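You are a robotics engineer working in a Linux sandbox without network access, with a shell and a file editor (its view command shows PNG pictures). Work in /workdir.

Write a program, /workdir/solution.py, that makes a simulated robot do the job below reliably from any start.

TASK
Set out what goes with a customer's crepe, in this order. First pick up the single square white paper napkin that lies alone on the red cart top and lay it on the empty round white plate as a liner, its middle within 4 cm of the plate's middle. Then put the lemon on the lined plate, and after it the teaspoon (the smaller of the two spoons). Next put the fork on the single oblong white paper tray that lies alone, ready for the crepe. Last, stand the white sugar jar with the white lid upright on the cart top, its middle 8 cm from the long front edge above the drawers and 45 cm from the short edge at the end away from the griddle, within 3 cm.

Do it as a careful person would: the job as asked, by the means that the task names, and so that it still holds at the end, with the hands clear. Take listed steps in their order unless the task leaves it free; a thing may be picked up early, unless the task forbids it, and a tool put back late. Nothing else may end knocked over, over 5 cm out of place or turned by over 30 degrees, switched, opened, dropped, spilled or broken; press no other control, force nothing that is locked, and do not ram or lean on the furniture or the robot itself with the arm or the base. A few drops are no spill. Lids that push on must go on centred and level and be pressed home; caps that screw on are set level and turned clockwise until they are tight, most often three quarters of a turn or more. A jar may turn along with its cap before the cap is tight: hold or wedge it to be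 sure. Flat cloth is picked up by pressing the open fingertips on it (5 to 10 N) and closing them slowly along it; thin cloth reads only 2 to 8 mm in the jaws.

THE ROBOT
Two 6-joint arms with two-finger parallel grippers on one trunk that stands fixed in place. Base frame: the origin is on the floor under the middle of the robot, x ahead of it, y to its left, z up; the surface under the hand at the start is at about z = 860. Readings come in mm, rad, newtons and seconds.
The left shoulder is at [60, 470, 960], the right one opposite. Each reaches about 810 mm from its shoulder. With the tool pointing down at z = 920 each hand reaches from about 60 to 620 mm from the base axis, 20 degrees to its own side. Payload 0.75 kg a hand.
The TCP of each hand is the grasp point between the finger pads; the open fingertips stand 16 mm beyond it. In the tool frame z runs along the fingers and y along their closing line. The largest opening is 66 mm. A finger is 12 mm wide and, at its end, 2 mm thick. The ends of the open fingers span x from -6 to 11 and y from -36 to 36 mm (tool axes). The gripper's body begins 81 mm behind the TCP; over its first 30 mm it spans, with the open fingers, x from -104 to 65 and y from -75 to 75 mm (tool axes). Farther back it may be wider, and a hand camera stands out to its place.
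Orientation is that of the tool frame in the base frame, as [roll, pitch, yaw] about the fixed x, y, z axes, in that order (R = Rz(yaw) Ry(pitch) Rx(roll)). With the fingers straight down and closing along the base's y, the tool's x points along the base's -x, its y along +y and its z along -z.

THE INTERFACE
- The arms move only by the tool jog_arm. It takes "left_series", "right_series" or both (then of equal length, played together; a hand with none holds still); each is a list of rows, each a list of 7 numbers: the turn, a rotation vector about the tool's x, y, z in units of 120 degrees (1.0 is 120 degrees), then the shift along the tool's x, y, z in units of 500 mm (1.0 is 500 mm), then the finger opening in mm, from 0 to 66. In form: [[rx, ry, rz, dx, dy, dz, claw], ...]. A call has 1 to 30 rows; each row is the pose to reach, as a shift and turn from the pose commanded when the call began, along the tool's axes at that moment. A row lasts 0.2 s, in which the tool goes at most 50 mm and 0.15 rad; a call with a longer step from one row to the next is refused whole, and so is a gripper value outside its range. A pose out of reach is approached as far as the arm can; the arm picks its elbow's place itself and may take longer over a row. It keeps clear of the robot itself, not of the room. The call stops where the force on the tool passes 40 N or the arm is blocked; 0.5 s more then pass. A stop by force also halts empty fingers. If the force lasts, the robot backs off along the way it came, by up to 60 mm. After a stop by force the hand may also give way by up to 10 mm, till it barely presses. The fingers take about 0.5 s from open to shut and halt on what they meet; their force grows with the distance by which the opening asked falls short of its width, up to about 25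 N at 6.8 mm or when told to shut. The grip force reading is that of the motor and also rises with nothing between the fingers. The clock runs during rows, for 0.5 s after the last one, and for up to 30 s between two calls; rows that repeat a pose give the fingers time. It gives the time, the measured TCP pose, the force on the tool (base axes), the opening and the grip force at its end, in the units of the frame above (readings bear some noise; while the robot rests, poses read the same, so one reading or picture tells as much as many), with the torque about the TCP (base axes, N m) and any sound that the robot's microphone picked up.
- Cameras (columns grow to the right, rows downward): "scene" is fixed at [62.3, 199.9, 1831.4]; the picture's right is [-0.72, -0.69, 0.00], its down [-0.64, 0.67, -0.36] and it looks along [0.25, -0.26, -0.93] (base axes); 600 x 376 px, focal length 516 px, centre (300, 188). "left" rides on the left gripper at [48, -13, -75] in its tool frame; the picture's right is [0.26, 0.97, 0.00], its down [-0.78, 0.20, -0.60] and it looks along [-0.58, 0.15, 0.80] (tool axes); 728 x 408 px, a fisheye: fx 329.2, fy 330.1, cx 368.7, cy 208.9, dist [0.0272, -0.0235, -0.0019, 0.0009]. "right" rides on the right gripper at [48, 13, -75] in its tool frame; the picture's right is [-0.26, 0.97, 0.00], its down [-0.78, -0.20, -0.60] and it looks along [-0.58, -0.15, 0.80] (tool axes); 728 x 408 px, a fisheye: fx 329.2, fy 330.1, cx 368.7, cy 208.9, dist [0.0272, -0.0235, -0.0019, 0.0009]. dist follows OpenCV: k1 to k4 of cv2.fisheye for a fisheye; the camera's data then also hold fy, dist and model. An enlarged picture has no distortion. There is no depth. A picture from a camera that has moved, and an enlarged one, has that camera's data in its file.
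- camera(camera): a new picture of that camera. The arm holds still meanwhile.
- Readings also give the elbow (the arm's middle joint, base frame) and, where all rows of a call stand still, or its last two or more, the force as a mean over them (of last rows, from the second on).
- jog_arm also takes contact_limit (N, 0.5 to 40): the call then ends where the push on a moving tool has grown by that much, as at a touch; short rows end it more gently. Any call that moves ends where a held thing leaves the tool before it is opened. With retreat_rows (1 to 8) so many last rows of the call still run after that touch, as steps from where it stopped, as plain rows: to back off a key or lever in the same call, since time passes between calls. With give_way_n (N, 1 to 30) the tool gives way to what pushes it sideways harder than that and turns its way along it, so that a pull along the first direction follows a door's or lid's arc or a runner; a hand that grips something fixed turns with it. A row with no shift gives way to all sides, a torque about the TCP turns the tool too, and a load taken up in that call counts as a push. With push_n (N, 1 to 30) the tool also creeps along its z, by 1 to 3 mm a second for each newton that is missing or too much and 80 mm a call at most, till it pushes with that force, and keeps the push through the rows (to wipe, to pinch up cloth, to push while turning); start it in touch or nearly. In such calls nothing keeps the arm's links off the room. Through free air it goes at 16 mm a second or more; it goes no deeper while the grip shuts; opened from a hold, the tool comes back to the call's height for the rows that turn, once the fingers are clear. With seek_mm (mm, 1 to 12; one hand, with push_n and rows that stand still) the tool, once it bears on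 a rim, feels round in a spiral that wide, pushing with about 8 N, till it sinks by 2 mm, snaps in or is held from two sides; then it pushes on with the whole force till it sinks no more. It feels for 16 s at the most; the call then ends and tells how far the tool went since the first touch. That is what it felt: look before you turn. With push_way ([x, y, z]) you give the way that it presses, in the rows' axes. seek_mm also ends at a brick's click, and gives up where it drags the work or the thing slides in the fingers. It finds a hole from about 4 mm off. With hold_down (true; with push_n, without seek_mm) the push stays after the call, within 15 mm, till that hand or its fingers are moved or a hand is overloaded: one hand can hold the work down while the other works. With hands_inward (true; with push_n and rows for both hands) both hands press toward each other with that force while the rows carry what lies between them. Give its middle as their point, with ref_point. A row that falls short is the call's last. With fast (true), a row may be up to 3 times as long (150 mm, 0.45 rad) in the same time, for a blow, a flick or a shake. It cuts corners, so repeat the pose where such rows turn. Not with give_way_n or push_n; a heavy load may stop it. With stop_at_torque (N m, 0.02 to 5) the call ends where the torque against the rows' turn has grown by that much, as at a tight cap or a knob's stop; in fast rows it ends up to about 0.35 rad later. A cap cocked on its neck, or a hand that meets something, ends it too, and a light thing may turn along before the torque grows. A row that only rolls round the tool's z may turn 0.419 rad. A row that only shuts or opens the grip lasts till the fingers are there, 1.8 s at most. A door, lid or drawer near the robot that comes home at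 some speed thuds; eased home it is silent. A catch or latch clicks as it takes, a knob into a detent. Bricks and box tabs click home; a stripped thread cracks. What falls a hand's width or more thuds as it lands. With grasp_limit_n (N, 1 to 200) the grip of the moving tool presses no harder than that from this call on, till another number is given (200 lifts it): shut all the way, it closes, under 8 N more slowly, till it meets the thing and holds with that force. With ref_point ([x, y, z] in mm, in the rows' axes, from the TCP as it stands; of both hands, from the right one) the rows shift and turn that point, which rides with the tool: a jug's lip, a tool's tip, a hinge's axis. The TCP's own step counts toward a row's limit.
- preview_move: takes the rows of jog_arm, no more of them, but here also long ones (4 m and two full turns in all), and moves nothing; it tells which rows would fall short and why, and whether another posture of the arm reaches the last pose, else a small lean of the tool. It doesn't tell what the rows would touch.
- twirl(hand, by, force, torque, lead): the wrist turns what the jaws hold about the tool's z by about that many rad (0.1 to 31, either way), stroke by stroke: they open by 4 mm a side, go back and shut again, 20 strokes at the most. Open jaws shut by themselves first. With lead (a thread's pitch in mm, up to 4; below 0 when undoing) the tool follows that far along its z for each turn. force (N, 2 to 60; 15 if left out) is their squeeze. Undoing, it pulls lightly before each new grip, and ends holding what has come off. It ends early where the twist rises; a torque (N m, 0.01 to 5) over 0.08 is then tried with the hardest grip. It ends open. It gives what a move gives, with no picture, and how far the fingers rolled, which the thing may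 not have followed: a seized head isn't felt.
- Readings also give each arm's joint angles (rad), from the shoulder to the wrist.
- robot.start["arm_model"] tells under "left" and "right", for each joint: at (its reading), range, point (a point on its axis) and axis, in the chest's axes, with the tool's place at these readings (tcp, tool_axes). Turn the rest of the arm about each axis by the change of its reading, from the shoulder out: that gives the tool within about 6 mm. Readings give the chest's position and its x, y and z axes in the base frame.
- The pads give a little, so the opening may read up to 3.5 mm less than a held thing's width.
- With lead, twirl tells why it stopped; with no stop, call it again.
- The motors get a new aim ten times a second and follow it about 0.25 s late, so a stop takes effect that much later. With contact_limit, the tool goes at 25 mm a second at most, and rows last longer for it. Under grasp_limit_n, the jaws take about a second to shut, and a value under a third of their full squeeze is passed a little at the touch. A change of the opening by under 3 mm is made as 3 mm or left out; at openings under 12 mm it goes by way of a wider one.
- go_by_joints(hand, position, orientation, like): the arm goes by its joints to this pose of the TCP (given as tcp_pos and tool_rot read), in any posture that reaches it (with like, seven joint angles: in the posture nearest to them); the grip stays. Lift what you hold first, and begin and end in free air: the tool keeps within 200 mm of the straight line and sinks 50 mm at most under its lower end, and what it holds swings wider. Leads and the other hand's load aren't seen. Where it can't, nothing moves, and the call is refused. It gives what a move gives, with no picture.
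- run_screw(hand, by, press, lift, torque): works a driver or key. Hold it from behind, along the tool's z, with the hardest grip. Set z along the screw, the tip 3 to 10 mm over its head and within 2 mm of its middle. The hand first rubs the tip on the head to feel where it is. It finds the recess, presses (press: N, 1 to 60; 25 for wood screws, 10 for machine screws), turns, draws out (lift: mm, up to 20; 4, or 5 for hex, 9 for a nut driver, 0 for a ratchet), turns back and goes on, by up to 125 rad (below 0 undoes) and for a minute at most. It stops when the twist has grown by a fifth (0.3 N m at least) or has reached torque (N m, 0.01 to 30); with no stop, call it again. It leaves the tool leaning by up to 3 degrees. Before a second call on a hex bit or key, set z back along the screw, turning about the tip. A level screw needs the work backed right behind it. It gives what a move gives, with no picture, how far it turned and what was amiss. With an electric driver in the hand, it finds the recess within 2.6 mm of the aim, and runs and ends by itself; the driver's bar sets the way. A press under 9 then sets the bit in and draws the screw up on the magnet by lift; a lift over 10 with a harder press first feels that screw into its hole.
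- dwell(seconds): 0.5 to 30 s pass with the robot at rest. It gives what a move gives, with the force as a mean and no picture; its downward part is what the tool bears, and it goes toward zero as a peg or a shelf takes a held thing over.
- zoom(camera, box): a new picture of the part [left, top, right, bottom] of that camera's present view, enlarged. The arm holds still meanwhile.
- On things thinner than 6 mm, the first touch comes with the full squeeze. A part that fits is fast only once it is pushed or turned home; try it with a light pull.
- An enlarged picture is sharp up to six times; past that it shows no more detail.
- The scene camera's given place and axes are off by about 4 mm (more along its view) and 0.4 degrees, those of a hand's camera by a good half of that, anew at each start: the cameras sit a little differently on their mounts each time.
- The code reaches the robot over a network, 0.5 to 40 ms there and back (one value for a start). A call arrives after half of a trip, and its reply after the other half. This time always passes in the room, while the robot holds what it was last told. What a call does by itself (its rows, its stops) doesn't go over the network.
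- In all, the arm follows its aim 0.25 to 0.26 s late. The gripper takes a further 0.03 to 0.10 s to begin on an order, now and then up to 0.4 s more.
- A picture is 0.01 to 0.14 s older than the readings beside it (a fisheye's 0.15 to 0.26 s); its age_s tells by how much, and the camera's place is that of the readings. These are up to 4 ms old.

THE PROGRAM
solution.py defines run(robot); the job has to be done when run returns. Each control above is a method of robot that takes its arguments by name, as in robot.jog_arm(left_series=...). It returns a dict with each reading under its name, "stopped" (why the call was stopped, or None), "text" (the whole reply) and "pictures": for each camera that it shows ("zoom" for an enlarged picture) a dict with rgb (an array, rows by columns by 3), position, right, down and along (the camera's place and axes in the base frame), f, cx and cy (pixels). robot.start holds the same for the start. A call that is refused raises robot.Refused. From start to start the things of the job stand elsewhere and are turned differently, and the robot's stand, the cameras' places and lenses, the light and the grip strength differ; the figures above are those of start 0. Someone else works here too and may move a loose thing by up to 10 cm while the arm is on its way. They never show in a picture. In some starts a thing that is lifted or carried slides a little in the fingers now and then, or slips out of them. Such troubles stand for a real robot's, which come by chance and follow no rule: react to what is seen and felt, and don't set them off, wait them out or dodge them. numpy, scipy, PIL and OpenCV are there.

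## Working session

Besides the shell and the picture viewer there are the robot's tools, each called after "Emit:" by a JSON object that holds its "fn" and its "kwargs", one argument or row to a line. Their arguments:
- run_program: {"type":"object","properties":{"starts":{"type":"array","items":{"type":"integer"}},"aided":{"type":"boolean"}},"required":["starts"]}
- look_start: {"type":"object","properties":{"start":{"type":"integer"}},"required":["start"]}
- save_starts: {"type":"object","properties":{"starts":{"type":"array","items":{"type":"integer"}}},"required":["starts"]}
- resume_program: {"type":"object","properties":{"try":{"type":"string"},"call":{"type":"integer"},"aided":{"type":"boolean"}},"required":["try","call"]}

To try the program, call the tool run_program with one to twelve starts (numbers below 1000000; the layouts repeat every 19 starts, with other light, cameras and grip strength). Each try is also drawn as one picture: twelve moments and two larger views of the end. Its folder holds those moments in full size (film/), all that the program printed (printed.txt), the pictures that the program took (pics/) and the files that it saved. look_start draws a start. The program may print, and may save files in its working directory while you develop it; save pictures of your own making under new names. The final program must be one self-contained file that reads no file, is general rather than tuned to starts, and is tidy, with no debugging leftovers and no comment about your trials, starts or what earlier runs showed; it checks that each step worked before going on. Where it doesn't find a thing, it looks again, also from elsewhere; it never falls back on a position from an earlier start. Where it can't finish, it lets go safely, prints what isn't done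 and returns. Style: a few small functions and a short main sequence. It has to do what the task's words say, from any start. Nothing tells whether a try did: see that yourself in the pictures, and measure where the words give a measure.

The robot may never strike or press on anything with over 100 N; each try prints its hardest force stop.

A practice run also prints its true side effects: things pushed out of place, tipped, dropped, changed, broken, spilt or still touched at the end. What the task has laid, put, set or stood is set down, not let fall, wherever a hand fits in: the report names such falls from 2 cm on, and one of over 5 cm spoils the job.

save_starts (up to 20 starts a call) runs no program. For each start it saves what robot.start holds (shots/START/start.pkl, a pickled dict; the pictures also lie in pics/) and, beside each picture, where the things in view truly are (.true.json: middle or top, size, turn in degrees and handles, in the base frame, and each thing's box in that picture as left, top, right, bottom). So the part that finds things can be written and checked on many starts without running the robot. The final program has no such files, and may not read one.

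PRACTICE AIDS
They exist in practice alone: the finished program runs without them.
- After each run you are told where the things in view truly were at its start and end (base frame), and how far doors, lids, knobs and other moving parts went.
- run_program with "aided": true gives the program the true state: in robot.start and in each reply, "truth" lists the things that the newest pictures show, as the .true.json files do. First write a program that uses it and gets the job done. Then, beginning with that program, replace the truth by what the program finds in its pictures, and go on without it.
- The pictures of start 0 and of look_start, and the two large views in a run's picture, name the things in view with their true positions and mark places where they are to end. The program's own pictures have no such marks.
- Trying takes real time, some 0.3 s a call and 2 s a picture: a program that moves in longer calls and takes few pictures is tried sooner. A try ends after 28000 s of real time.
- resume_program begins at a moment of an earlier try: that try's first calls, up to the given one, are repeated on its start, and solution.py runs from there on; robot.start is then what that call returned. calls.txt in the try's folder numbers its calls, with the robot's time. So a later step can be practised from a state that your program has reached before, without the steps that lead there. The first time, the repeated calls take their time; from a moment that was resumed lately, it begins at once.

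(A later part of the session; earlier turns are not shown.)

View /workdir/tmp/m0.png

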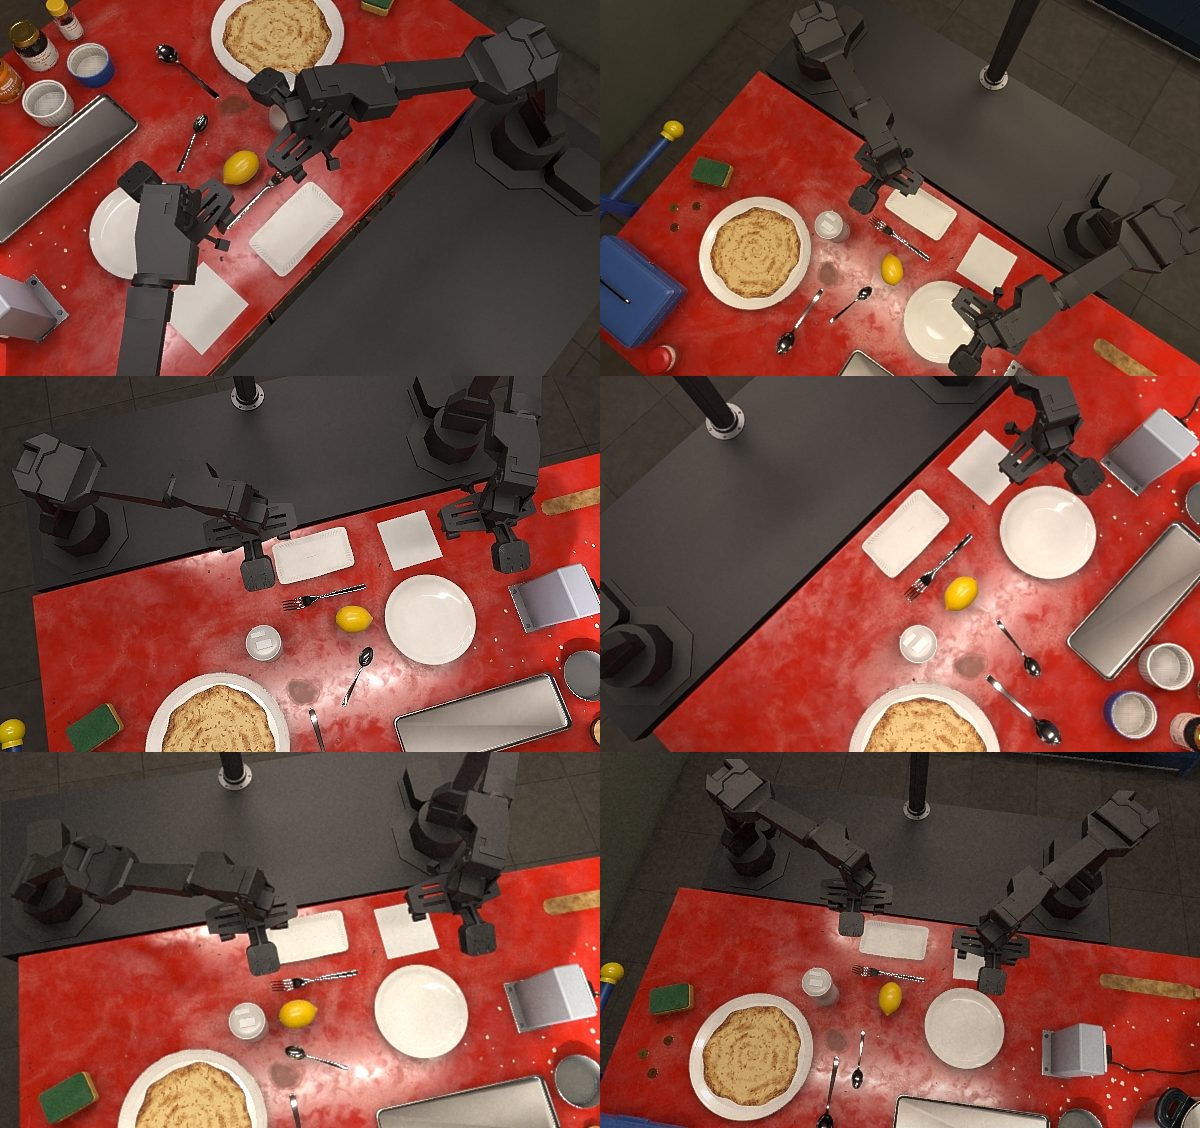

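View /workdir/tmp/m6.png

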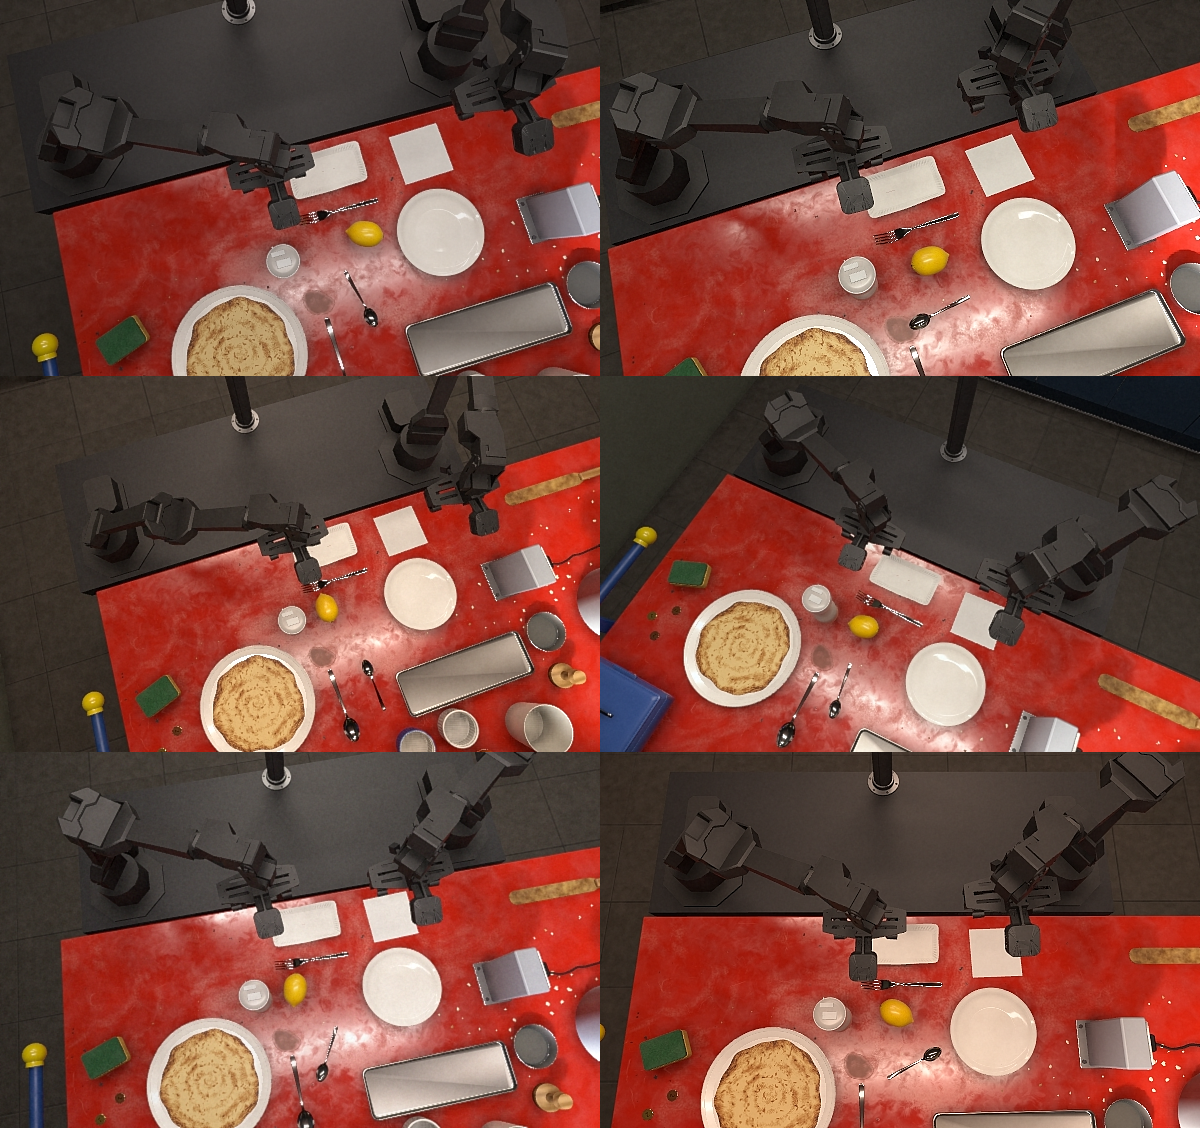

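View /workdir/tmp/m12.png

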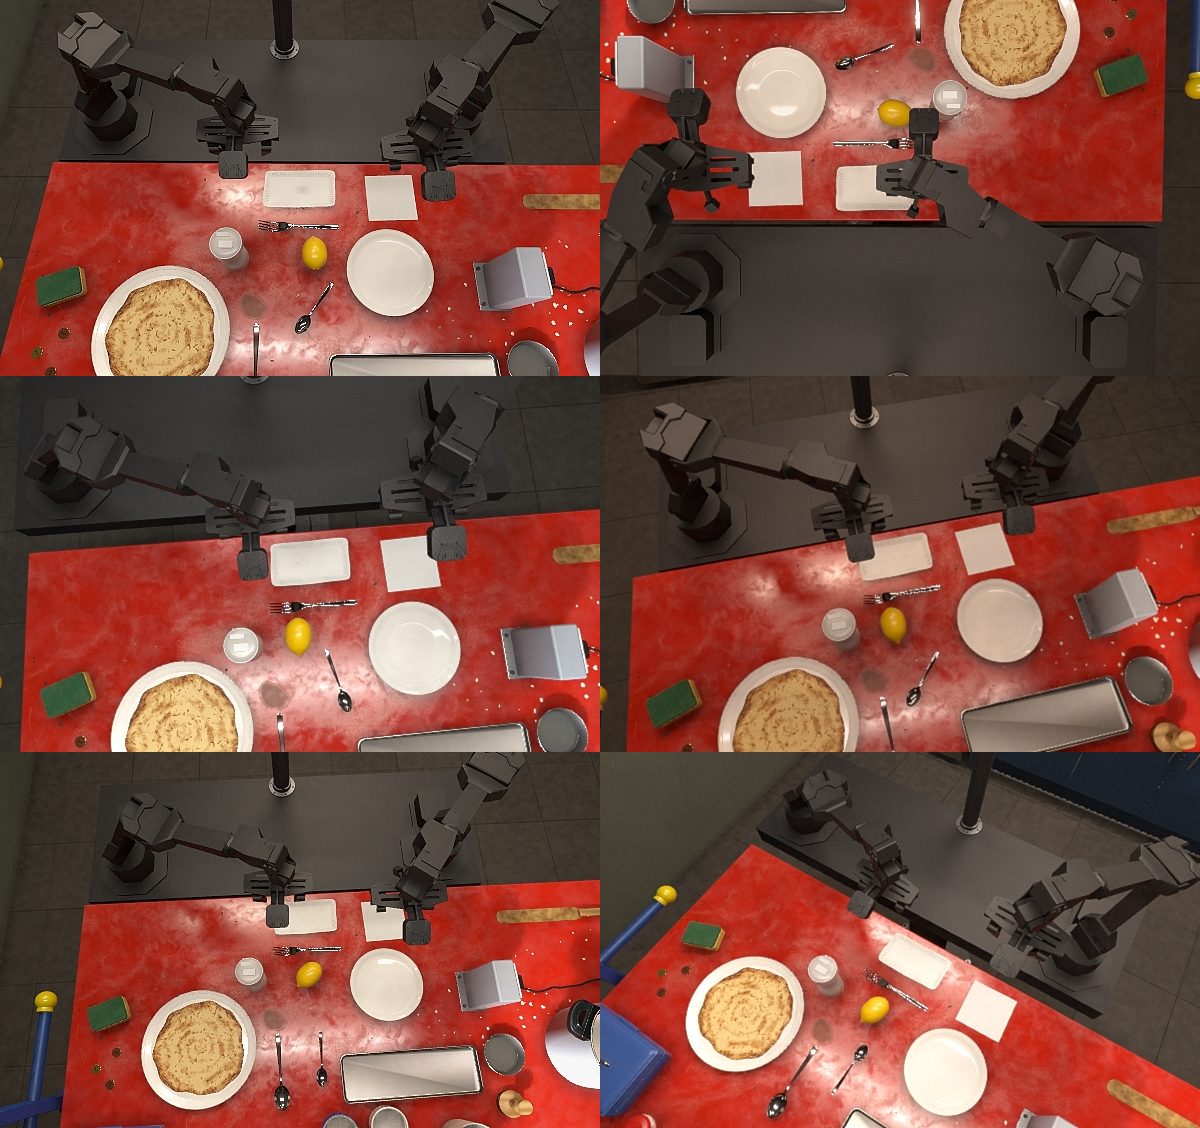

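```bash
cd /workdir; mkdir -p dev; cat > dev/base.py <<'E'
import numpy as np, cv2, pickle, time
from scipy.spatial.transform import Rotation as Rot

def unit(v):
    v=np.asarray(v,float); return v/np.linalg.norm(v)
def rotv(v): return Rot.from_rotvec(np.asarray(v,float)).as_matrix()
def rvec(R): return Rot.from_matrix(R).as_rotvec()
def tool(yaw=0.,lean=0.,side=0.):
    """yaw: heading of the tool's -x; lean: fingers point forward by that much."""
    return rotv([0,0,yaw])@rotv([0,-lean,0])@rotv([side,0,0])@np.diag([-1.,1,-1])
LOG=[]
class Arm:
    def __init__(s,robot,side):
        s.robot,s.side=robot,side; s.read(robot.start); s.grip=66; s.cp,s.cR=s.p.copy(),s.R.copy()
    def read(s,r):
        s.r=r; k=s.side
        s.p=np.array(r[k+'_tcp_pos']); s.R=Rot.from_euler('xyz',r[k+'_tool_rot']).as_matrix()
        s.q=np.array(r[k+'_joint angles']); s.f=np.array(r[k+'_force']); s.w=r[k+'_gripper_width']
    def jog(s,p,R,grip=None,step=40.,turn=.12,hold=1,**kw):
        if grip is not None: s.grip=grip
        d=s.cR.T@(np.asarray(p,float)-s.cp); w=rvec(s.cR.T@R)
        n=int(min(30-hold,max(1,np.ceil(np.linalg.norm(d)/step),np.ceil(np.linalg.norm(w)/turn))))
        rows=[[*(w*min(i,n)/n/np.radians(120)),*(d*min(i,n)/n/500),s.grip] for i in range(1,n+hold+1)]
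        r=s.robot.jog_arm(**{s.side+'_series':[[float(x) for x in row] for row in rows]},**kw)
        s.read(r); s.cp,s.cR=np.array(p,float),R
        print(s.side,'cmd',np.round(p,1),'off',np.round(s.p-p,1),'rot',np.round(np.degrees(rvec(s.R@R.T)),1),'F',s.f,'w',s.w,r['stopped'],'t',r['time'],list(r.get('pictures',{})))
        return r
    def look(s,tag=''):
        r=s.robot.camera(camera=s.side); s.read(r)
        LOG.append(dict(tag=tag,side=s.side,cp=s.cp.copy(),cR=s.cR.copy(),r=r)); return r['pictures'][s.side]
def save(): pickle.dump(LOG,open('log.pkl','wb'))
E
cat > dev/e1.py <<'E'
def run(robot):
    L,Rr=Arm(robot,'left'),Arm(robot,'right')
    t=time.time()
    r=L.jog([40,230,1120],tool(-1.5)); print(r['text']); print(r.keys())
    Rr.jog([40,-230,1120],tool(1.5))
    r=robot.camera(camera='scene'); LOG.append(dict(tag='scene',r=r)); print(r['text'])
    r=robot.zoom(camera='scene',box=[150,40,330,240]); LOG.append(dict(tag='zoom',r=r)); print(r['text']); print({k:(v if k!='rgb' else v.shape) for k,v in r['pictures']['zoom'].items()})
    Rr.jog([250,-300,1100],tool(.7,.6))
    Rr.jog([340,-245,960],tool(.7,1.2)); Rr.look('jar')
    r=robot.zoom(camera='right',box=[200,50,540,400]); LOG.append(dict(tag='zoom',r=r)); print(r['text']); print({k:(v if k!='rgb' else v.shape) for k,v in r['pictures']['zoom'].items()})
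    Rr.jog([250,-300,1100],tool(.7,.6))
    Rr.jog([40,-230,1120],tool(1.5))
    L.jog([300,230,1020],tool(0)); L.look()
    L.jog([300,230,940],tool(0)); L.look()
    L.jog([440,120,1020],tool(-.7,.6)); L.look()
    L.jog([500,70,960],tool(-.7,.7)); L.look()
    L.jog([440,120,1020],tool(-.7,.6)); L.look()
    r=robot.camera(camera='scene'); LOG.append(dict(tag='scene',r=r))
    save()
E
cat dev/base.py dev/e1.py > solution.py
```

```text
(no output)
```

Emit:
{"fn": "run_program", "kwargs": {
  "starts": [0],
  "aided": true
}}

```text
start 0: the program crashed; ended at 11 s after 7 calls; force stops 0; side effects: none; picture: runs/002_start0/film.png
truly, at the start (base frame, mm): paper napkin middle [290.0, 230.0, 860.0], its own corners [[227.0, 288.0, 860.0], [232.0, 167.0, 860.0], [353.0, 172.0, 860.0], [348.0, 293.0, 860.0]], 100% lying open; side plate middle [480.0, 210.0, 870.0], turned -90.0 degrees; lemon middle [432.0, -5.0, 888.0], turned -95.0 degrees; teaspoon middle [554.0, 20.0, 867.0], turned -67.0 degrees; fork middle [370.0, 0.0, 871.0], turned -90.0 degrees; paper tray middle [270.0, 0.0, 864.0], turned 0.0 degrees; sugar jar middle [450.0, -150.0, 928.0], turned -90.0 degrees; cart front strip top [320.0, 490.0, 860.0], turned -90.0 degrees; white sugar lid middle [450.0, -150.0, 994.0], turned -90.0 degrees; cart locker drawer middle [451.0, -228.0, 737.0], slid to 0.0 (shut 0.0, open 475.0)
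truly, at the end (base frame, mm): paper napkin middle [290.0, 230.0, 860.0], its own corners [[227.0, 288.0, 860.0], [232.0, 167.0, 860.0], [353.0, 172.0, 860.0], [348.0, 293.0, 860.0]], 100% lying open; side plate middle [480.0, 210.0, 870.0], turned -90.0 degrees; lemon middle [432.0, -5.0, 888.0], turned -95.0 degrees; teaspoon middle [554.0, 20.0, 867.0], turned -67.0 degrees; fork middle [370.0, 0.0, 871.0], turned -90.0 degrees; paper tray middle [270.0, 0.0, 864.0], turned 0.0 degrees; sugar jar middle [450.0, -150.0, 928.0], turned -90.0 degrees; cart front strip top [320.0, 490.0, 860.0], turned -90.0 degrees; white sugar lid middle [450.0, -150.0, 994.0], turned -90.0 degrees; cart locker drawer middle [451.0, -228.0, 737.0], slid to 0.0 (shut 0.0, open 475.0); crepe middle [620.0, -300.0, 866.0], its own corners [[534.0, -214.0, 866.0], [533.0, -387.0, 866.0], [707.0, -387.0, 866.0], [695.0, -199.0, 866.0]], 100% lying open; crepe platter middle [620.0, -300.0, 869.0], turned -90.0 degrees; sponge middle [520.0, -540.0, 876.0]; coin middle [620.0, -520.0, 861.0], turned -10.0 degrees
truly, parts that move: cart locker drawer slides from 0 (shut) to 475 (open) mm: 0 at the start, 0 to 0 on the way, 0 at the end
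ot: [3.124, -0.016, 1.644]
left_force: [0.2, -3.7, -4.4]
left_ft_torque: [-0.42, 0.14, 0.0]
left_gripper_width: 65.9
left_gripper_force: 0.1
left_joint angles: [1.674, -0.358, 0.0, 1.751, -0.016, 1.768, 0.173]
left_elbow: [65.1, 518.9, 1262.0]
right_tcp_pos: [285.4, -53.0, 1084.0]
right_tool_rot: [-3.131, -0.005, -3.14]
right_force: [4.1, 8.1, 5.7]
right_ft_torque: [-0.32, 0.13, 0.0]
right_gripper_width: 65.9
right_gripper_force: 0.0
right_joint angles: [1.075, 0.466, 0.0, 0.826, 0.0, 1.862, 1.072]
right_elbow: [149.0, -303.8, 1200.8]
left joints allow a turn about the tool's z of: [3.142, -2.793]
chest position: [0.0, 0.2, 959.8]
chest axes: [[1.0, 0.0, 0.0], [0.0, 1.0, 0.0], [0.0, 0.0, 1.0]]
dict_keys(['stopped', 'text', 'time', 'left_tcp_pos', 'left_tool_rot', 'left_force', 'left_ft_torque', 'left_gripper_width', 'left_gripper_force', 'left_joint angles', 'left_elbow', 'right_tcp_pos', 'right_tool_rot', 'right_force', 'right_ft_torque', 'right_gripper_width', 'right_gripper_force', 'right_joint angles', 'right_elbow', "left joints allow a turn about the tool's z of", 'chest position', 'chest axes', 'truth', 'pictures'])
right cmd [  40 -230 1120] off [-1.4  3.4 -1.3] rot [ 0.1 -0.8 -0.4] F [ 0.1 10.7  6.7] w 65.9 None t 6.6 []
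taken
1.88 times; it has an f, cx and cy of its own
{'position': array([  62.3,  199.9, 1831.4]), 'right': array([-0.7243, -0.6895,  0.    ]), 'down': array([-0.6422,  0.6746, -0.364 ]), 'along': array([ 0.251 , -0.2636, -0.9314]), 'f': 971.1, 'cx': 412.8, 'cy': 278.2, 'age_s': 0.099, 'rgb': (376, 600, 3)}
right cmd [ 250 -300 1100] off [-1.1  0.2 -1.1] rot [ 0.5 -0.   0.2] F [4.7 7.1 7.9] w 65.9 None t 9.1 []
right cmd [ 340 -245  960] off [-27.7 -13.7  47.2] rot [-5.7  7.2  0.2] F [ 0.5 -0.8  7.5] w 65.9 None t 10.8 []
Traceback (most recent call last):
  File "solution.py", line 40, in run
    Rr.jog([340,-245,960],tool(.7,1.2)); Rr.look('jar')
                                         ~~~~~~~^^^^^^^
  File "solution.py", line 29, in look
    r=s.robot.camera(camera=s.side); s.read(r)
                                     ~~~~~~^^^
  File "solution.py", line 17, in read
    s.p=np.array(r[k+'_tcp_pos']); s.R=Rot.from_euler('xyz',r[k+'_tool_rot']).as_matrix()
                 ~^^^^^^^^^^^^^^
KeyError: 'right_tcp_pos'
```

```bash
cd /workdir; ls -R runs/002_start0 | head -40; cat runs/002_start0/calls.txt | cut -c1-300; head -8 runs/002_start0/printed.txt
```

```text
runs/002_start0:
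calls.txt
film
film.png
pics
printed.txt
solution.py

runs/002_start0/film:
00_0s.png
01_0s.png
02_7s.png
03_7s.png
04_7s.png
05_7s.png
06_7s.png
07_7s.png
08_7s.png
09_7s.png
10_11s.png
11_11s.png

runs/002_start0/pics:
000_left.json
000_left.png
000_right.json
000_right.png
000_scene.json
000_scene.png
004_scene.json
004_scene.png
005_zoom.json
005_zoom.png
008_right.json
008_right.png
1 3.3 s jog_arm
2 6.6 s jog_arm
3 6.6 s camera
4 6.6 s zoom
5 9.1 s jog_arm
6 10.8 s jog_arm
7 10.8 s camera
left cmd [  40  230 1120] off [-2.  -1.1 -4.7] rot [ 1.  -0.9  0.1] F [ 0.2 -3.7 -4.4] w 65.9 None t 3.3 []
time: 3.3
left_tcp_pos: [38.0, 228.9, 1115.3]
left_tool_rot: [3.124, -0.016, 1.644]
left_force: [0.2, -3.7, -4.4]
left_ft_torque: [-0.42, 0.14, 0.0]
left_gripper_width: 65.9
left_gripper_force: 0.1
```

```bash
cd /workdir; cat > dev/mont.py <<'E'
import sys
from PIL import Image
out=sys.argv[1]; cols=int(sys.argv[2]); fs=sys.argv[3:]
ims=[Image.open(f).convert('RGB') for f in fs]
w=max(i.width for i in ims); h=max(i.height for i in ims)
M=Image.new('RGB',(w*cols,h*((len(ims)+cols-1)//cols)))
for k,i in enumerate(ims): M.paste(i,((k%cols)*w,(k//cols)*h))
M.save(out)
E
cd runs/002_start0; python3 ../../dev/mont.py /workdir/tmp/a.png 2 pics/004_scene.png pics/005_zoom.png pics/008_right.png film/11_11s.png
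```

```text
(no output)
```

View /workdir/tmp/a.png

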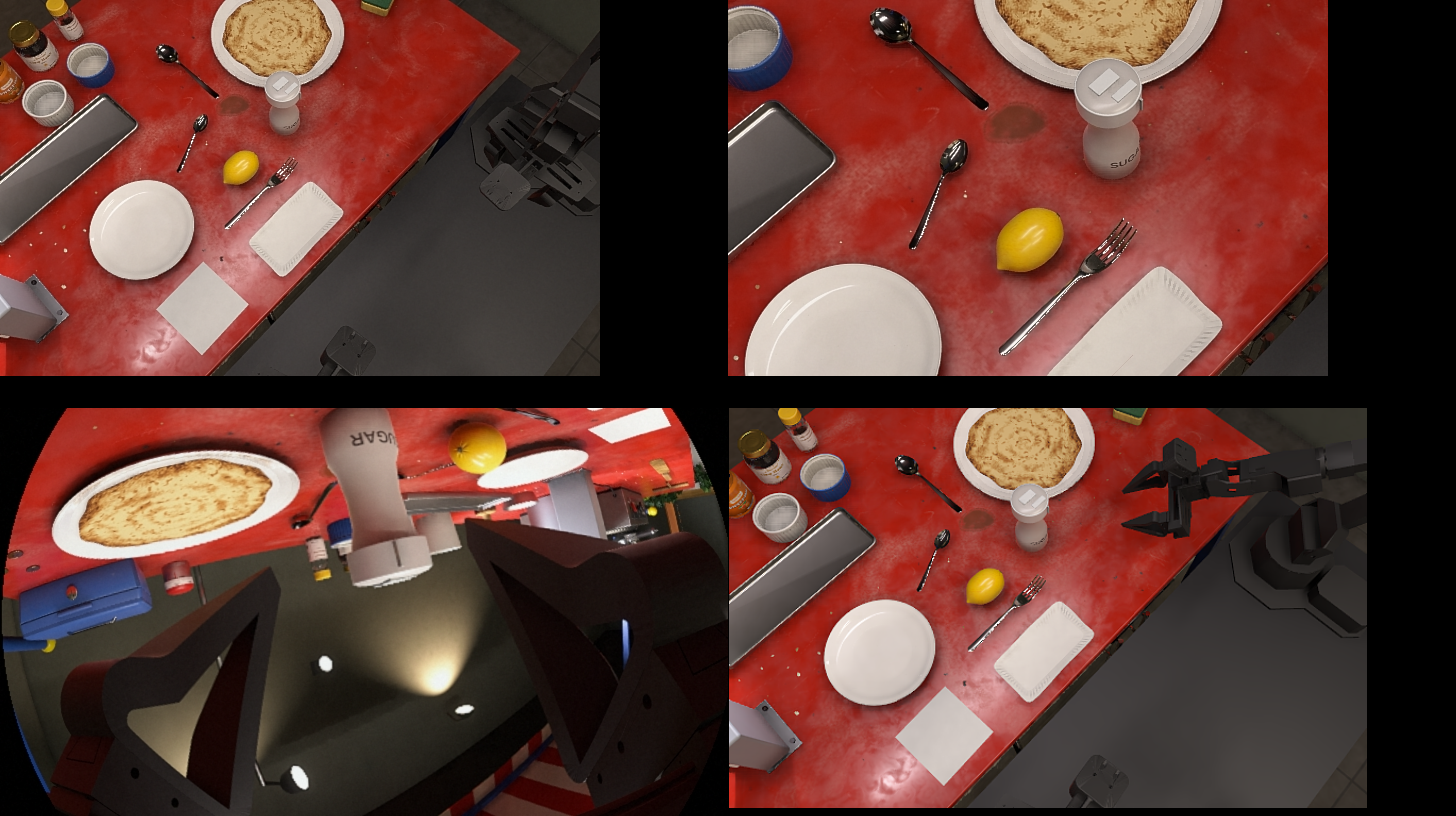

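```bash
cd /workdir; cat > dev/tools.py <<'E'
import numpy as np, cv2, pickle, json
from scipy.spatial.transform import Rotation as Rot
from scipy.ndimage import map_coordinates, gaussian_filter
from scipy.optimize import least_squares
def rotv(v): return Rot.from_rotvec(np.asarray(v,float)).as_matrix()
def rvec(R): return Rot.from_matrix(R).as_rotvec()
def axes(pic):
    A=np.array([pic['right'],pic['down'],pic['along']],float).T
    u,_,v=np.linalg.svd(A); return u@v
def project(pic,P,pos=None,A=None):
    pos=np.array(pic['position']) if pos is None else pos; A=axes(pic) if A is None else A
    c=(np.asarray(P,float)-pos)@A
    if 'dist' in pic:
        r=np.hypot(c[...,0],c[...,1])+1e-9; th=np.arctan2(r,c[...,2]); k=pic['dist']; t=np.minimum(th,1.4)
        s=th*(1+k[0]*t**2+k[1]*t**4+k[2]*t**6+k[3]*t**8)/r
    else: s=1/c[...,2]
    return np.stack([pic['cx']+pic['f']*s*c[...,0],pic['cy']+pic.get('fy',pic['f'])*s*c[...,1]],-1)
def truth(s):
    T={}
    for c in ['scene','left','right']:
        for t in json.load(open(f'/workdir/shots/{s%19}/pics/000_{c}.true.json'))['things']: T.setdefault(t['name'],t)
    return T
def outlines(T):
    """points and outward normals of the pale things"""
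    P=[];N=[];I=[]
    a=np.linspace(0,2*np.pi,90,endpoint=False); n=np.stack([np.cos(a),np.sin(a),0*a],1)
    c=np.array(T['side plate']['centre']); P.append(c+[0,0,9]+n*[98.5,100,0]);N.append(n);I+= [0]*90
    P.append(c+[140,-510,6]+n*150);N.append(n);I+=[1]*90
    k=np.array(T['paper napkin']['corners']); m=k.mean(0)
    for i in range(4):
        t=np.linspace(.08,.92,12)[:,None]; P.append(k[i]*(1-t)+k[(i+1)%4]*t); o=(k[i]+k[(i+1)%4])/2-m; N.append(np.tile(o/np.linalg.norm(o),(12,1)));I+=[2]*12
    m=np.array(T['paper tray']['centre'])+[0,0,4]
    for o,e in (([50,0,0],[0,75,0]),([-50,0,0],[0,75,0]),([0,90,0],[35,0,0]),([0,-90,0],[35,0,0])):
        t=np.linspace(-1,1,12)[:,None]; P.append(m+o+t*np.array(e)); N.append(np.tile(np.array(o)/np.linalg.norm(o),(12,1)));I+=[3]*12
    return np.concatenate(P),np.concatenate(N),np.array(I)
def fitpose(pic,P,N,prior=(8,.06),show=None):
    rgb=pic['rgb'].astype(float); r,g,b=rgb.transpose(2,0,1)
    white=gaussian_filter(np.clip(2*np.minimum(g,b)-r,0,None),.7); red=gaussian_filter(r-np.maximum(g,b),.7)
    p0,A0=np.array(pic['position']),axes(pic); piv=p0+A0[:,2]*85
    def pose(x): R=rotv(x[3:]); return piv+x[:3]+R@(p0-piv),R@A0
    x=np.zeros(6); H,W=r.shape
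    for reach in (40,30,20,10,6,4,3):
        u=project(pic,P,*pose(x)); tn=project(pic,P+np.cross(N,[0,0,1]),*pose(x))-u; n=tn[:,::-1]*[1,-1]; n/=np.linalg.norm(n,axis=1)[:,None]
        n*=np.sign(((project(pic,P+N,*pose(x))-u)*n).sum(1))[:,None]
        t=np.arange(-reach-3,reach+3.1,.5); S=u[:,None]+t[None,:,None]*n[:,None]
        w=map_coordinates(white,[S[...,1],S[...,0]],order=1,cval=np.nan); rd=map_coordinates(red,[S[...,1],S[...,0]],order=1,cval=np.nan)
        e=w[:,4:-8]-w[:,8:-4]; e=np.where((rd[:,12:]>20)&(w[:,:-12]>80)&(rd[:,:-12]<45),e,0); e=np.nan_to_num(e)
        j=e.argmax(1); ok=e.max(1)>30; d=t[6:-6][j]; tg=u+d[:,None]*n
        def res(x): return np.r_[((project(pic,P[ok],*pose(x))-tg[ok])*n[ok]).sum(1),x[:3]/prior[0],x[3:]/prior[1]]
        sol=least_squares(res,x,loss='cauchy',f_scale=max(1,reach/4),x_scale=[1,1,1,.005,.005,.005]); x=sol.x
    rr=res(x)[:-6]; J=sol.jac; sd=np.sqrt(np.diag(np.linalg.inv(J.T@J)))
    if show:
        im=pic['rgb'].copy()
        for q in project(pic,P): cv2.circle(im,tuple(int(v) for v in np.clip(q,-9,999)),1,(0,0,255),-1)
        for q in project(pic,P,*pose(x))[ok]: cv2.circle(im,tuple(int(v) for v in q),1,(0,255,0),-1)
        cv2.imwrite(show,im[...,::-1])
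    return pose(x),x,ok,rr,sd
E
cat > tmp/f1.py <<'E'
import sys; sys.path.insert(0,'/workdir/dev')
from tools import *
np.set_printoptions(precision=1,suppress=True,linewidth=200)
for side in ('left','right'):
  for s in range(20):
    d=pickle.load(open(f'shots/{s}/start.pkl','rb')); P,N,I=outlines(truth(s)); pic=d['pictures'][side]
    ps,x,ok,rr,sd=fitpose(pic,P,N,show=f'tmp/fit_{side}{s}.png')
    print(side,s,x[:3],np.degrees(x[3:]),np.bincount(I[ok]),'%.2f'%np.median(abs(rr)),sd[:3],np.degrees(sd[3:]),np.round(np.degrees(d[side+'_joint angles']))[[0,1,3,5]])
E
python3 tmp/f1.py; python3 dev/mont.py tmp/a.png 2 tmp/fit_left0.png tmp/fit_left7.png tmp/fit_right0.png tmp/fit_right7.png
```

```text
left 0 [-0.1  4.1  4.6] [-2.2  2.6  2.6] [90 14 40 19] 0.49 [0.5 0.6 0.6] [0.1 0.2 0.1] [50.  9. 80. 92.]
left 1 [4.3 3.8 5.5] [-2.8  3.1 -3.3] [77 10] 0.06 [1.7 1.4 0.8] [0.2 0.4 0.5] [26.  8. 81. 92.]
left 2 [8.7 8.7 1.4] [-0.2  0.4 -3.3] [72 10 15  5] 0.12 [1.4 1.  1.5] [0.3 0.4 0.1] [28. -5. 91. 95.]
left 3 [7.4 3.  1.5] [ 1.7  0.7 -2.1] [74  0 19] 0.05 [1.  1.3 1.2] [0.3 0.3 0.2] [28. -4. 95. 89.]
left 4 [-2.6 -1.3  5.3] [-3.3  0.9  2.5] [77  4 30 13] 0.49 [0.9 1.  1.1] [0.2 0.3 0.1] [28. -9. 96. 94.]
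left 5 [-0.  -4.9  7.4] [-1.4 -1.4  0.6] [78  3 18] 0.03 [0.9 0.7 1.1] [0.1 0.3 0.2] [41.  7. 82. 92.]
left 6 [ 3.9  9.2 -2.5] [-0.1  2.1  2.2] [72 30 35 24] 0.49 [1.  0.9 0.9] [0.1 0.2 0.1] [ 30. -15.  84. 111.]
left 7 [ 0.7 -1.8  2.7] [-1.9 -1.2 -0.8] [90 17 44 26] 0.45 [0.9 0.8 0.9] [0.1 0.2 0.1] [ 49.  -2.  76. 107.]
left 8 [-4.5 -0.8  7.2] [-1.2  1.1 -1.1] [58 12 30 23] 0.43 [0.7 0.6 0.7] [0.1 0.2 0.1] [ 22. -16. 100.  96.]
left 9 [-1.8  3.3  4.3] [-1.9  3.5  0.5] [75 26 32 23] 0.47 [1.2 0.7 1. ] [0.1 0.2 0.1] [ 37.  -6.  81. 106.]
left 10 [ 1.6  3.7 -1.1] [ 1.4 -0.7  0. ] [90 26 33 20] 0.47 [0.8 0.7 0.8] [0.1 0.2 0.1] [ 50.   4.  74. 103.]
left 11 [4.7 2.2 0.8] [ 2.4 -2.   3.5] [90 18 40 22] 0.49 [0.9 0.9 0.8] [0.1 0.2 0.1] [ 49.  -4.  79. 106.]
left 12 [6.4 9.  2.1] [3.7 1.2 3.1] [71  0 25 12] 0.49 [1.2 2.1 1.4] [0.5 0.3 0.1] [ 38.  -4.  85. 100.]
left 13 [0.1 2.6 2.4] [-3.7  1.9  1.6] [79 26 32 20] 0.49 [0.9 0.9 0.9] [0.2 0.2 0.1] [ 37.  -8.  84. 104.]
left 14 [ 3.3 -0.8 -3.9] [ 0.5 -3.9 -0.2] [90 29 41 26] 0.49 [0.7 0.8 0.7] [0.1 0.1 0.1] [ 37.  -5.  76. 109.]
left 15 [2.4 3.2 3.2] [ 0.8  2.  -4.7] [90 11 36 30] 0.49 [0.6 0.8 0.6] [0.2 0.1 0.1] [49.  1. 81. 98.]
left 16 [5.9 9.7 2.9] [ 1.8  3.  -0.9] [79 10 27 12] 0.46 [1.2 1.  1.1] [0.2 0.3 0.1] [ 39.   1.  80. 100.]
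left 17 [-2.2  6.6  3.2] [-1.9  2.7 -2. ] [90  7 46 48] 0.47 [0.8 0.9 0.8] [0.1 0.1 0.1] [ 36. -10.  82. 109.]
left 18 [1.9 1.1 1.9] [ 1.2 -0.7  1.5] [90 34 32 14] 0.45 [1.2 0.7 1.1] [0.1 0.3 0.1] [ 37.  -5.  78. 108.]
left 19 [-0.3  3.6 -0.6] [-2.   2.   2.4] [90 33 44 25] 0.48 [0.7 0.7 0.7] [0.1 0.2 0.1] [ 49.  -0.  76. 104.]
right 0 [-1.6  2.7  7.5] [0.  0.9 0.1] [26 59 32 32] 0.49 [0.7 0.7 0.7] [0.1 0.1 0.1] [ 62.  27.  47. 107.]
right 1 [-4.4  9.9  0.3] [2.1 0.  1.7] [29 47 30 33] 0.48 [0.5 0.6 0.6] [0.1 0.1 0.1] [ 62.  28.  51. 102.]
right 2 [-7.   9.2  5.5] [ 3.4  1.6 -2.8] [33 52 30 32] 0.37 [0.8 0.8 0.8] [0.1 0.1 0.1] [ 61.  23.  52. 105.]
right 3 [1.5 1.3 1.9] [ 1.7  0.2 -0.4] [ 0 38] 0.03 [6.  5.  1.8] [0.3 0.2 1.3] [-0. -4. 99. 85.]
right 4 [ 7.9 -2.   1.8] [-3.8 -0.9  2.9] [20 43 21 27] 0.44 [0.9 0.7 0.8] [0.1 0.1 0.1] [ 64.  42.  27. 112.]
right 5 [3.8 1.4 3.1] [-2.7 -2.   5.4] [13 42 30 32] 0.51 [0.8 0.6 0.7] [0.1 0.2 0.1] [61. 19. 66. 96.]
right 6 [1.1 3.8 2.7] [-1.3 -1.2  1.2] [39 40 21 27] 0.43 [0.7 0.6 0.8] [0.1 0.1 0.1] [ 63.  32.  45. 104.]
right 7 [ 3.3 -2.6  1.2] [-1.6  0.6 -2.8] [31 55 21 27] 0.11 [0.7 0.8 0.7] [0.1 0.1 0.1] [ 61.  27.  45. 109.]
right 8 [ 4.5  1.3 -5.1] [-2.8 -1.5  2.3] [32 45 21 27] 0.48 [0.5 0.6 0.6] [0.1 0.1 0.1] [ 64.  44.  23. 114.]
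right 9 [ 8.6  3.3 -6. ] [-4.3 -3.3  3. ] [28 54 21 25] 0.46 [0.6 0.5 0.6] [0.1 0.1 0.1] [ 62.  30.  48. 103.]
right 10 [-2.7  3.  -0. ] [-0.7 -1.4  5.4] [25 47 48 34] 0.48 [1.1 0.8 0.8] [0.1 0.2 0.1] [ 60.  16.  61. 104.]
right 11 [ 5.2 -1.4  4. ] [-0.7  1.6 -0.1] [23 58 25 30] 0.48 [0.7 0.7 0.7] [0.1 0.2 0.1] [ 63.  35.  39. 107.]
right 12 [-0.7  5.6  3. ] [ 0.5 -0.8  1.4] [36 47 28 30] 0.38 [0.6 0.7 0.7] [0.1 0.1 0.1] [ 61.  23.  55. 103.]
right 13 [ 0.4 -1.5  4.9] [-0.2  2.2 -0.8] [35 45 25 32] 0.47 [0.7 0.7 0.7] [0.1 0.1 0.1] [ 62.  29.  49. 102.]
right 14 [ 1.5  1.6 -0.4] [0.6 1.5 1. ] [12 40 41 43] 0.45 [0.5 0.6 0.8] [0.1 0.1 0.1] [ 64.  42.  27. 112.]
right 15 [4.3 2.9 2.4] [-1.3 -0.3  1.6] [ 6 46 28 33] 0.46 [0.7 0.7 0.7] [0.1 0.1 0.1] [61. 17. 67. 96.]
right 16 [0.6 7.7 1.7] [ 0.  -1.9 -2.1] [39 58 22 28] 0.49 [0.5 0.6 0.7] [0.1 0.1 0.1] [ 63.  34.  41. 106.]
right 17 [4.5 0.3 2.5] [-1.   0.3 -1.5] [11 48 33 38] 0.46 [0.6 0.7 0.8] [0.1 0.1 0.1] [ 64.  43.  24. 113.]
right 18 [ 2.4  7.6 -2.2] [ 1.2 -0.5  0.4] [32 40 23 27] 0.46 [0.8 0.6 0.8] [0.1 0.1 0.1] [ 63.  38.  34. 109.]
right 19 [-1.1  3.   0. ] [ 0.2  0.6 -0.4] [26 59 29 32] 0.48 [0.6 0.6 0.7] [0.1 0.1 0.1] [61. 23. 59. 99.]
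```

View /workdir/tmp/a.png

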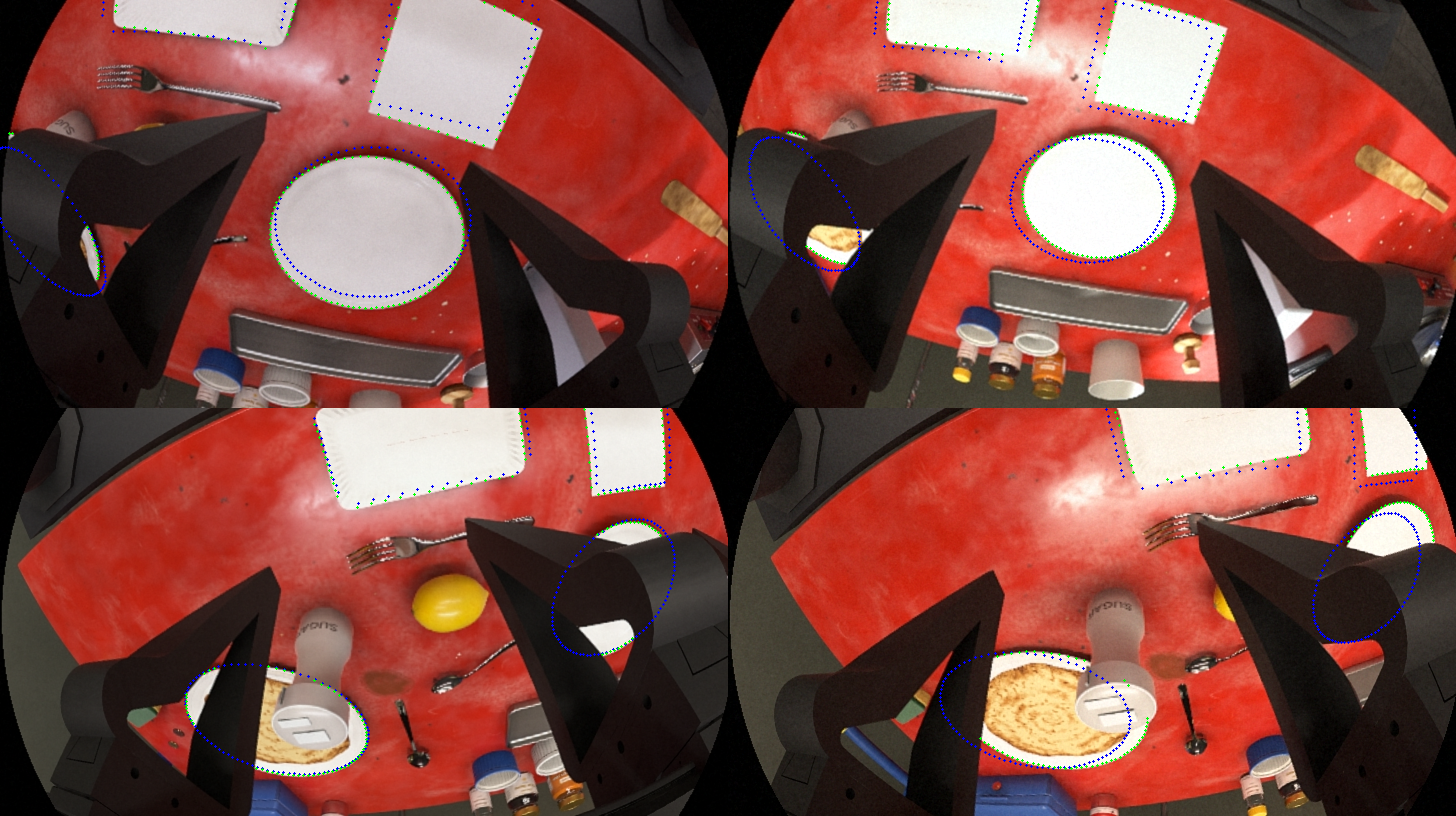

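```bash
cd /workdir; python3 - <<'E'
s=open('dev/base.py').read()
s=s.replace("r=s.robot.camera(camera=s.side); s.read(r)","r=s.robot.camera(camera=s.side)")
s=s.replace("cR=s.cR.copy(),r=r))","cR=s.cR.copy(),p=s.p,R=s.R,q=s.q,r=r))")
s=s.replace("""'t',r['time'],list(r.get('pictures',{})))""","""'t',r['time'],'q',np.round(np.degrees(s.q))[[0,1,3,4,5,6]],[l for l in r['text'].split('\\n') if not l.startswith(('time','left_','right_','chest')) and 'allow a turn' not in l])""")
s=s.replace("LOG=[]","LOG=[]\nnp.set_printoptions(linewidth=200,suppress=True)")
open('dev/base.py','w').write(s)
E
cat > dev/e2.py <<'E'
def zoom(robot,cam,box,tag='zoom'):
    r=robot.zoom(camera=cam,box=box); LOG.append(dict(tag=tag,r=r)); return r
def run(robot):
    L,Rr=Arm(robot,'left'),Arm(robot,'right')
    L.jog([40,230,1120],tool(-1.5))
    Rr.jog([40,-230,1120],tool(1.5))
    r=robot.camera(camera='scene'); LOG.append(dict(tag='scene',r=r))
    for p,R in [((250,230,1060),tool(0)),((290,230,980),tool(0)),((290,230,920),tool(0)),((290,230,980),tool(-.8)),((290,230,980),tool(-1.6)),((290,230,980),tool(.6)),
                ((370,80,1000),tool(-1.57)),((370,60,930),tool(-1.57)),((370,60,1000),tool(-.7)),((400,200,1000),tool(-.7)),((400,200,1000),tool(0,.3)),((480,210,950),tool(0,.0)),
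                ((440,120,1020),tool(-.7,.6)),((500,70,980),tool(-.7,.7)),((540,100,980),tool(0,.7)),((480,210,1000),tool(0,.7)),((400,200,1000),tool(-.7)),((250,230,1060),tool(0))]:
        L.jog(p,R); L.look('cal')
    L.jog([500,130,1000],tool(-1.9,.4));
    L.jog([420,130,1000],tool(-.3,.7));
    L.jog([500,95,905],tool(-.3,.85)); L.look('spoon')
    r=zoom(robot,'left',[100,20,460,250]); print({k:(v if k!='rgb' else v.shape) for k,v in r['pictures']['zoom'].items()})
    L.jog([420,130,1050],tool(-.3,.5));
    L.jog([40,230,1120],tool(-1.5))
    for p,R in [((250,-100,1080),tool(0)),((270,-50,1000),tool(0)),((250,-200,1060),tool(.7)),((250,-200,1060),tool(1.3,.5)),((300,-200,1040),tool(1.4,.9)),((300,-200,1000),tool(1.4,1.3)),((380,-260,960),tool(1.2,1.4))]:
        Rr.jog(p,R); Rr.look('cal')
    zoom(robot,'right',[200,0,540,300])
    Rr.jog((280,-200,960),tool(1.4,1.4)); Rr.look('cal')
    Rr.jog((280,-200,960),tool(.9,1.4)); Rr.look('cal')
    Rr.jog((280,-200,960),tool(0.2,1.4)); Rr.look('cal')
    Rr.jog((330,-150,960),tool(0.,1.4)); Rr.look('cal')
    zoom(robot,'right',[200,0,540,300])
    r=robot.camera(camera='scene'); LOG.append(dict(tag='scene',r=r))
    save()
E
cat dev/base.py dev/e2.py > solution.py
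```

```text
(no output)
```

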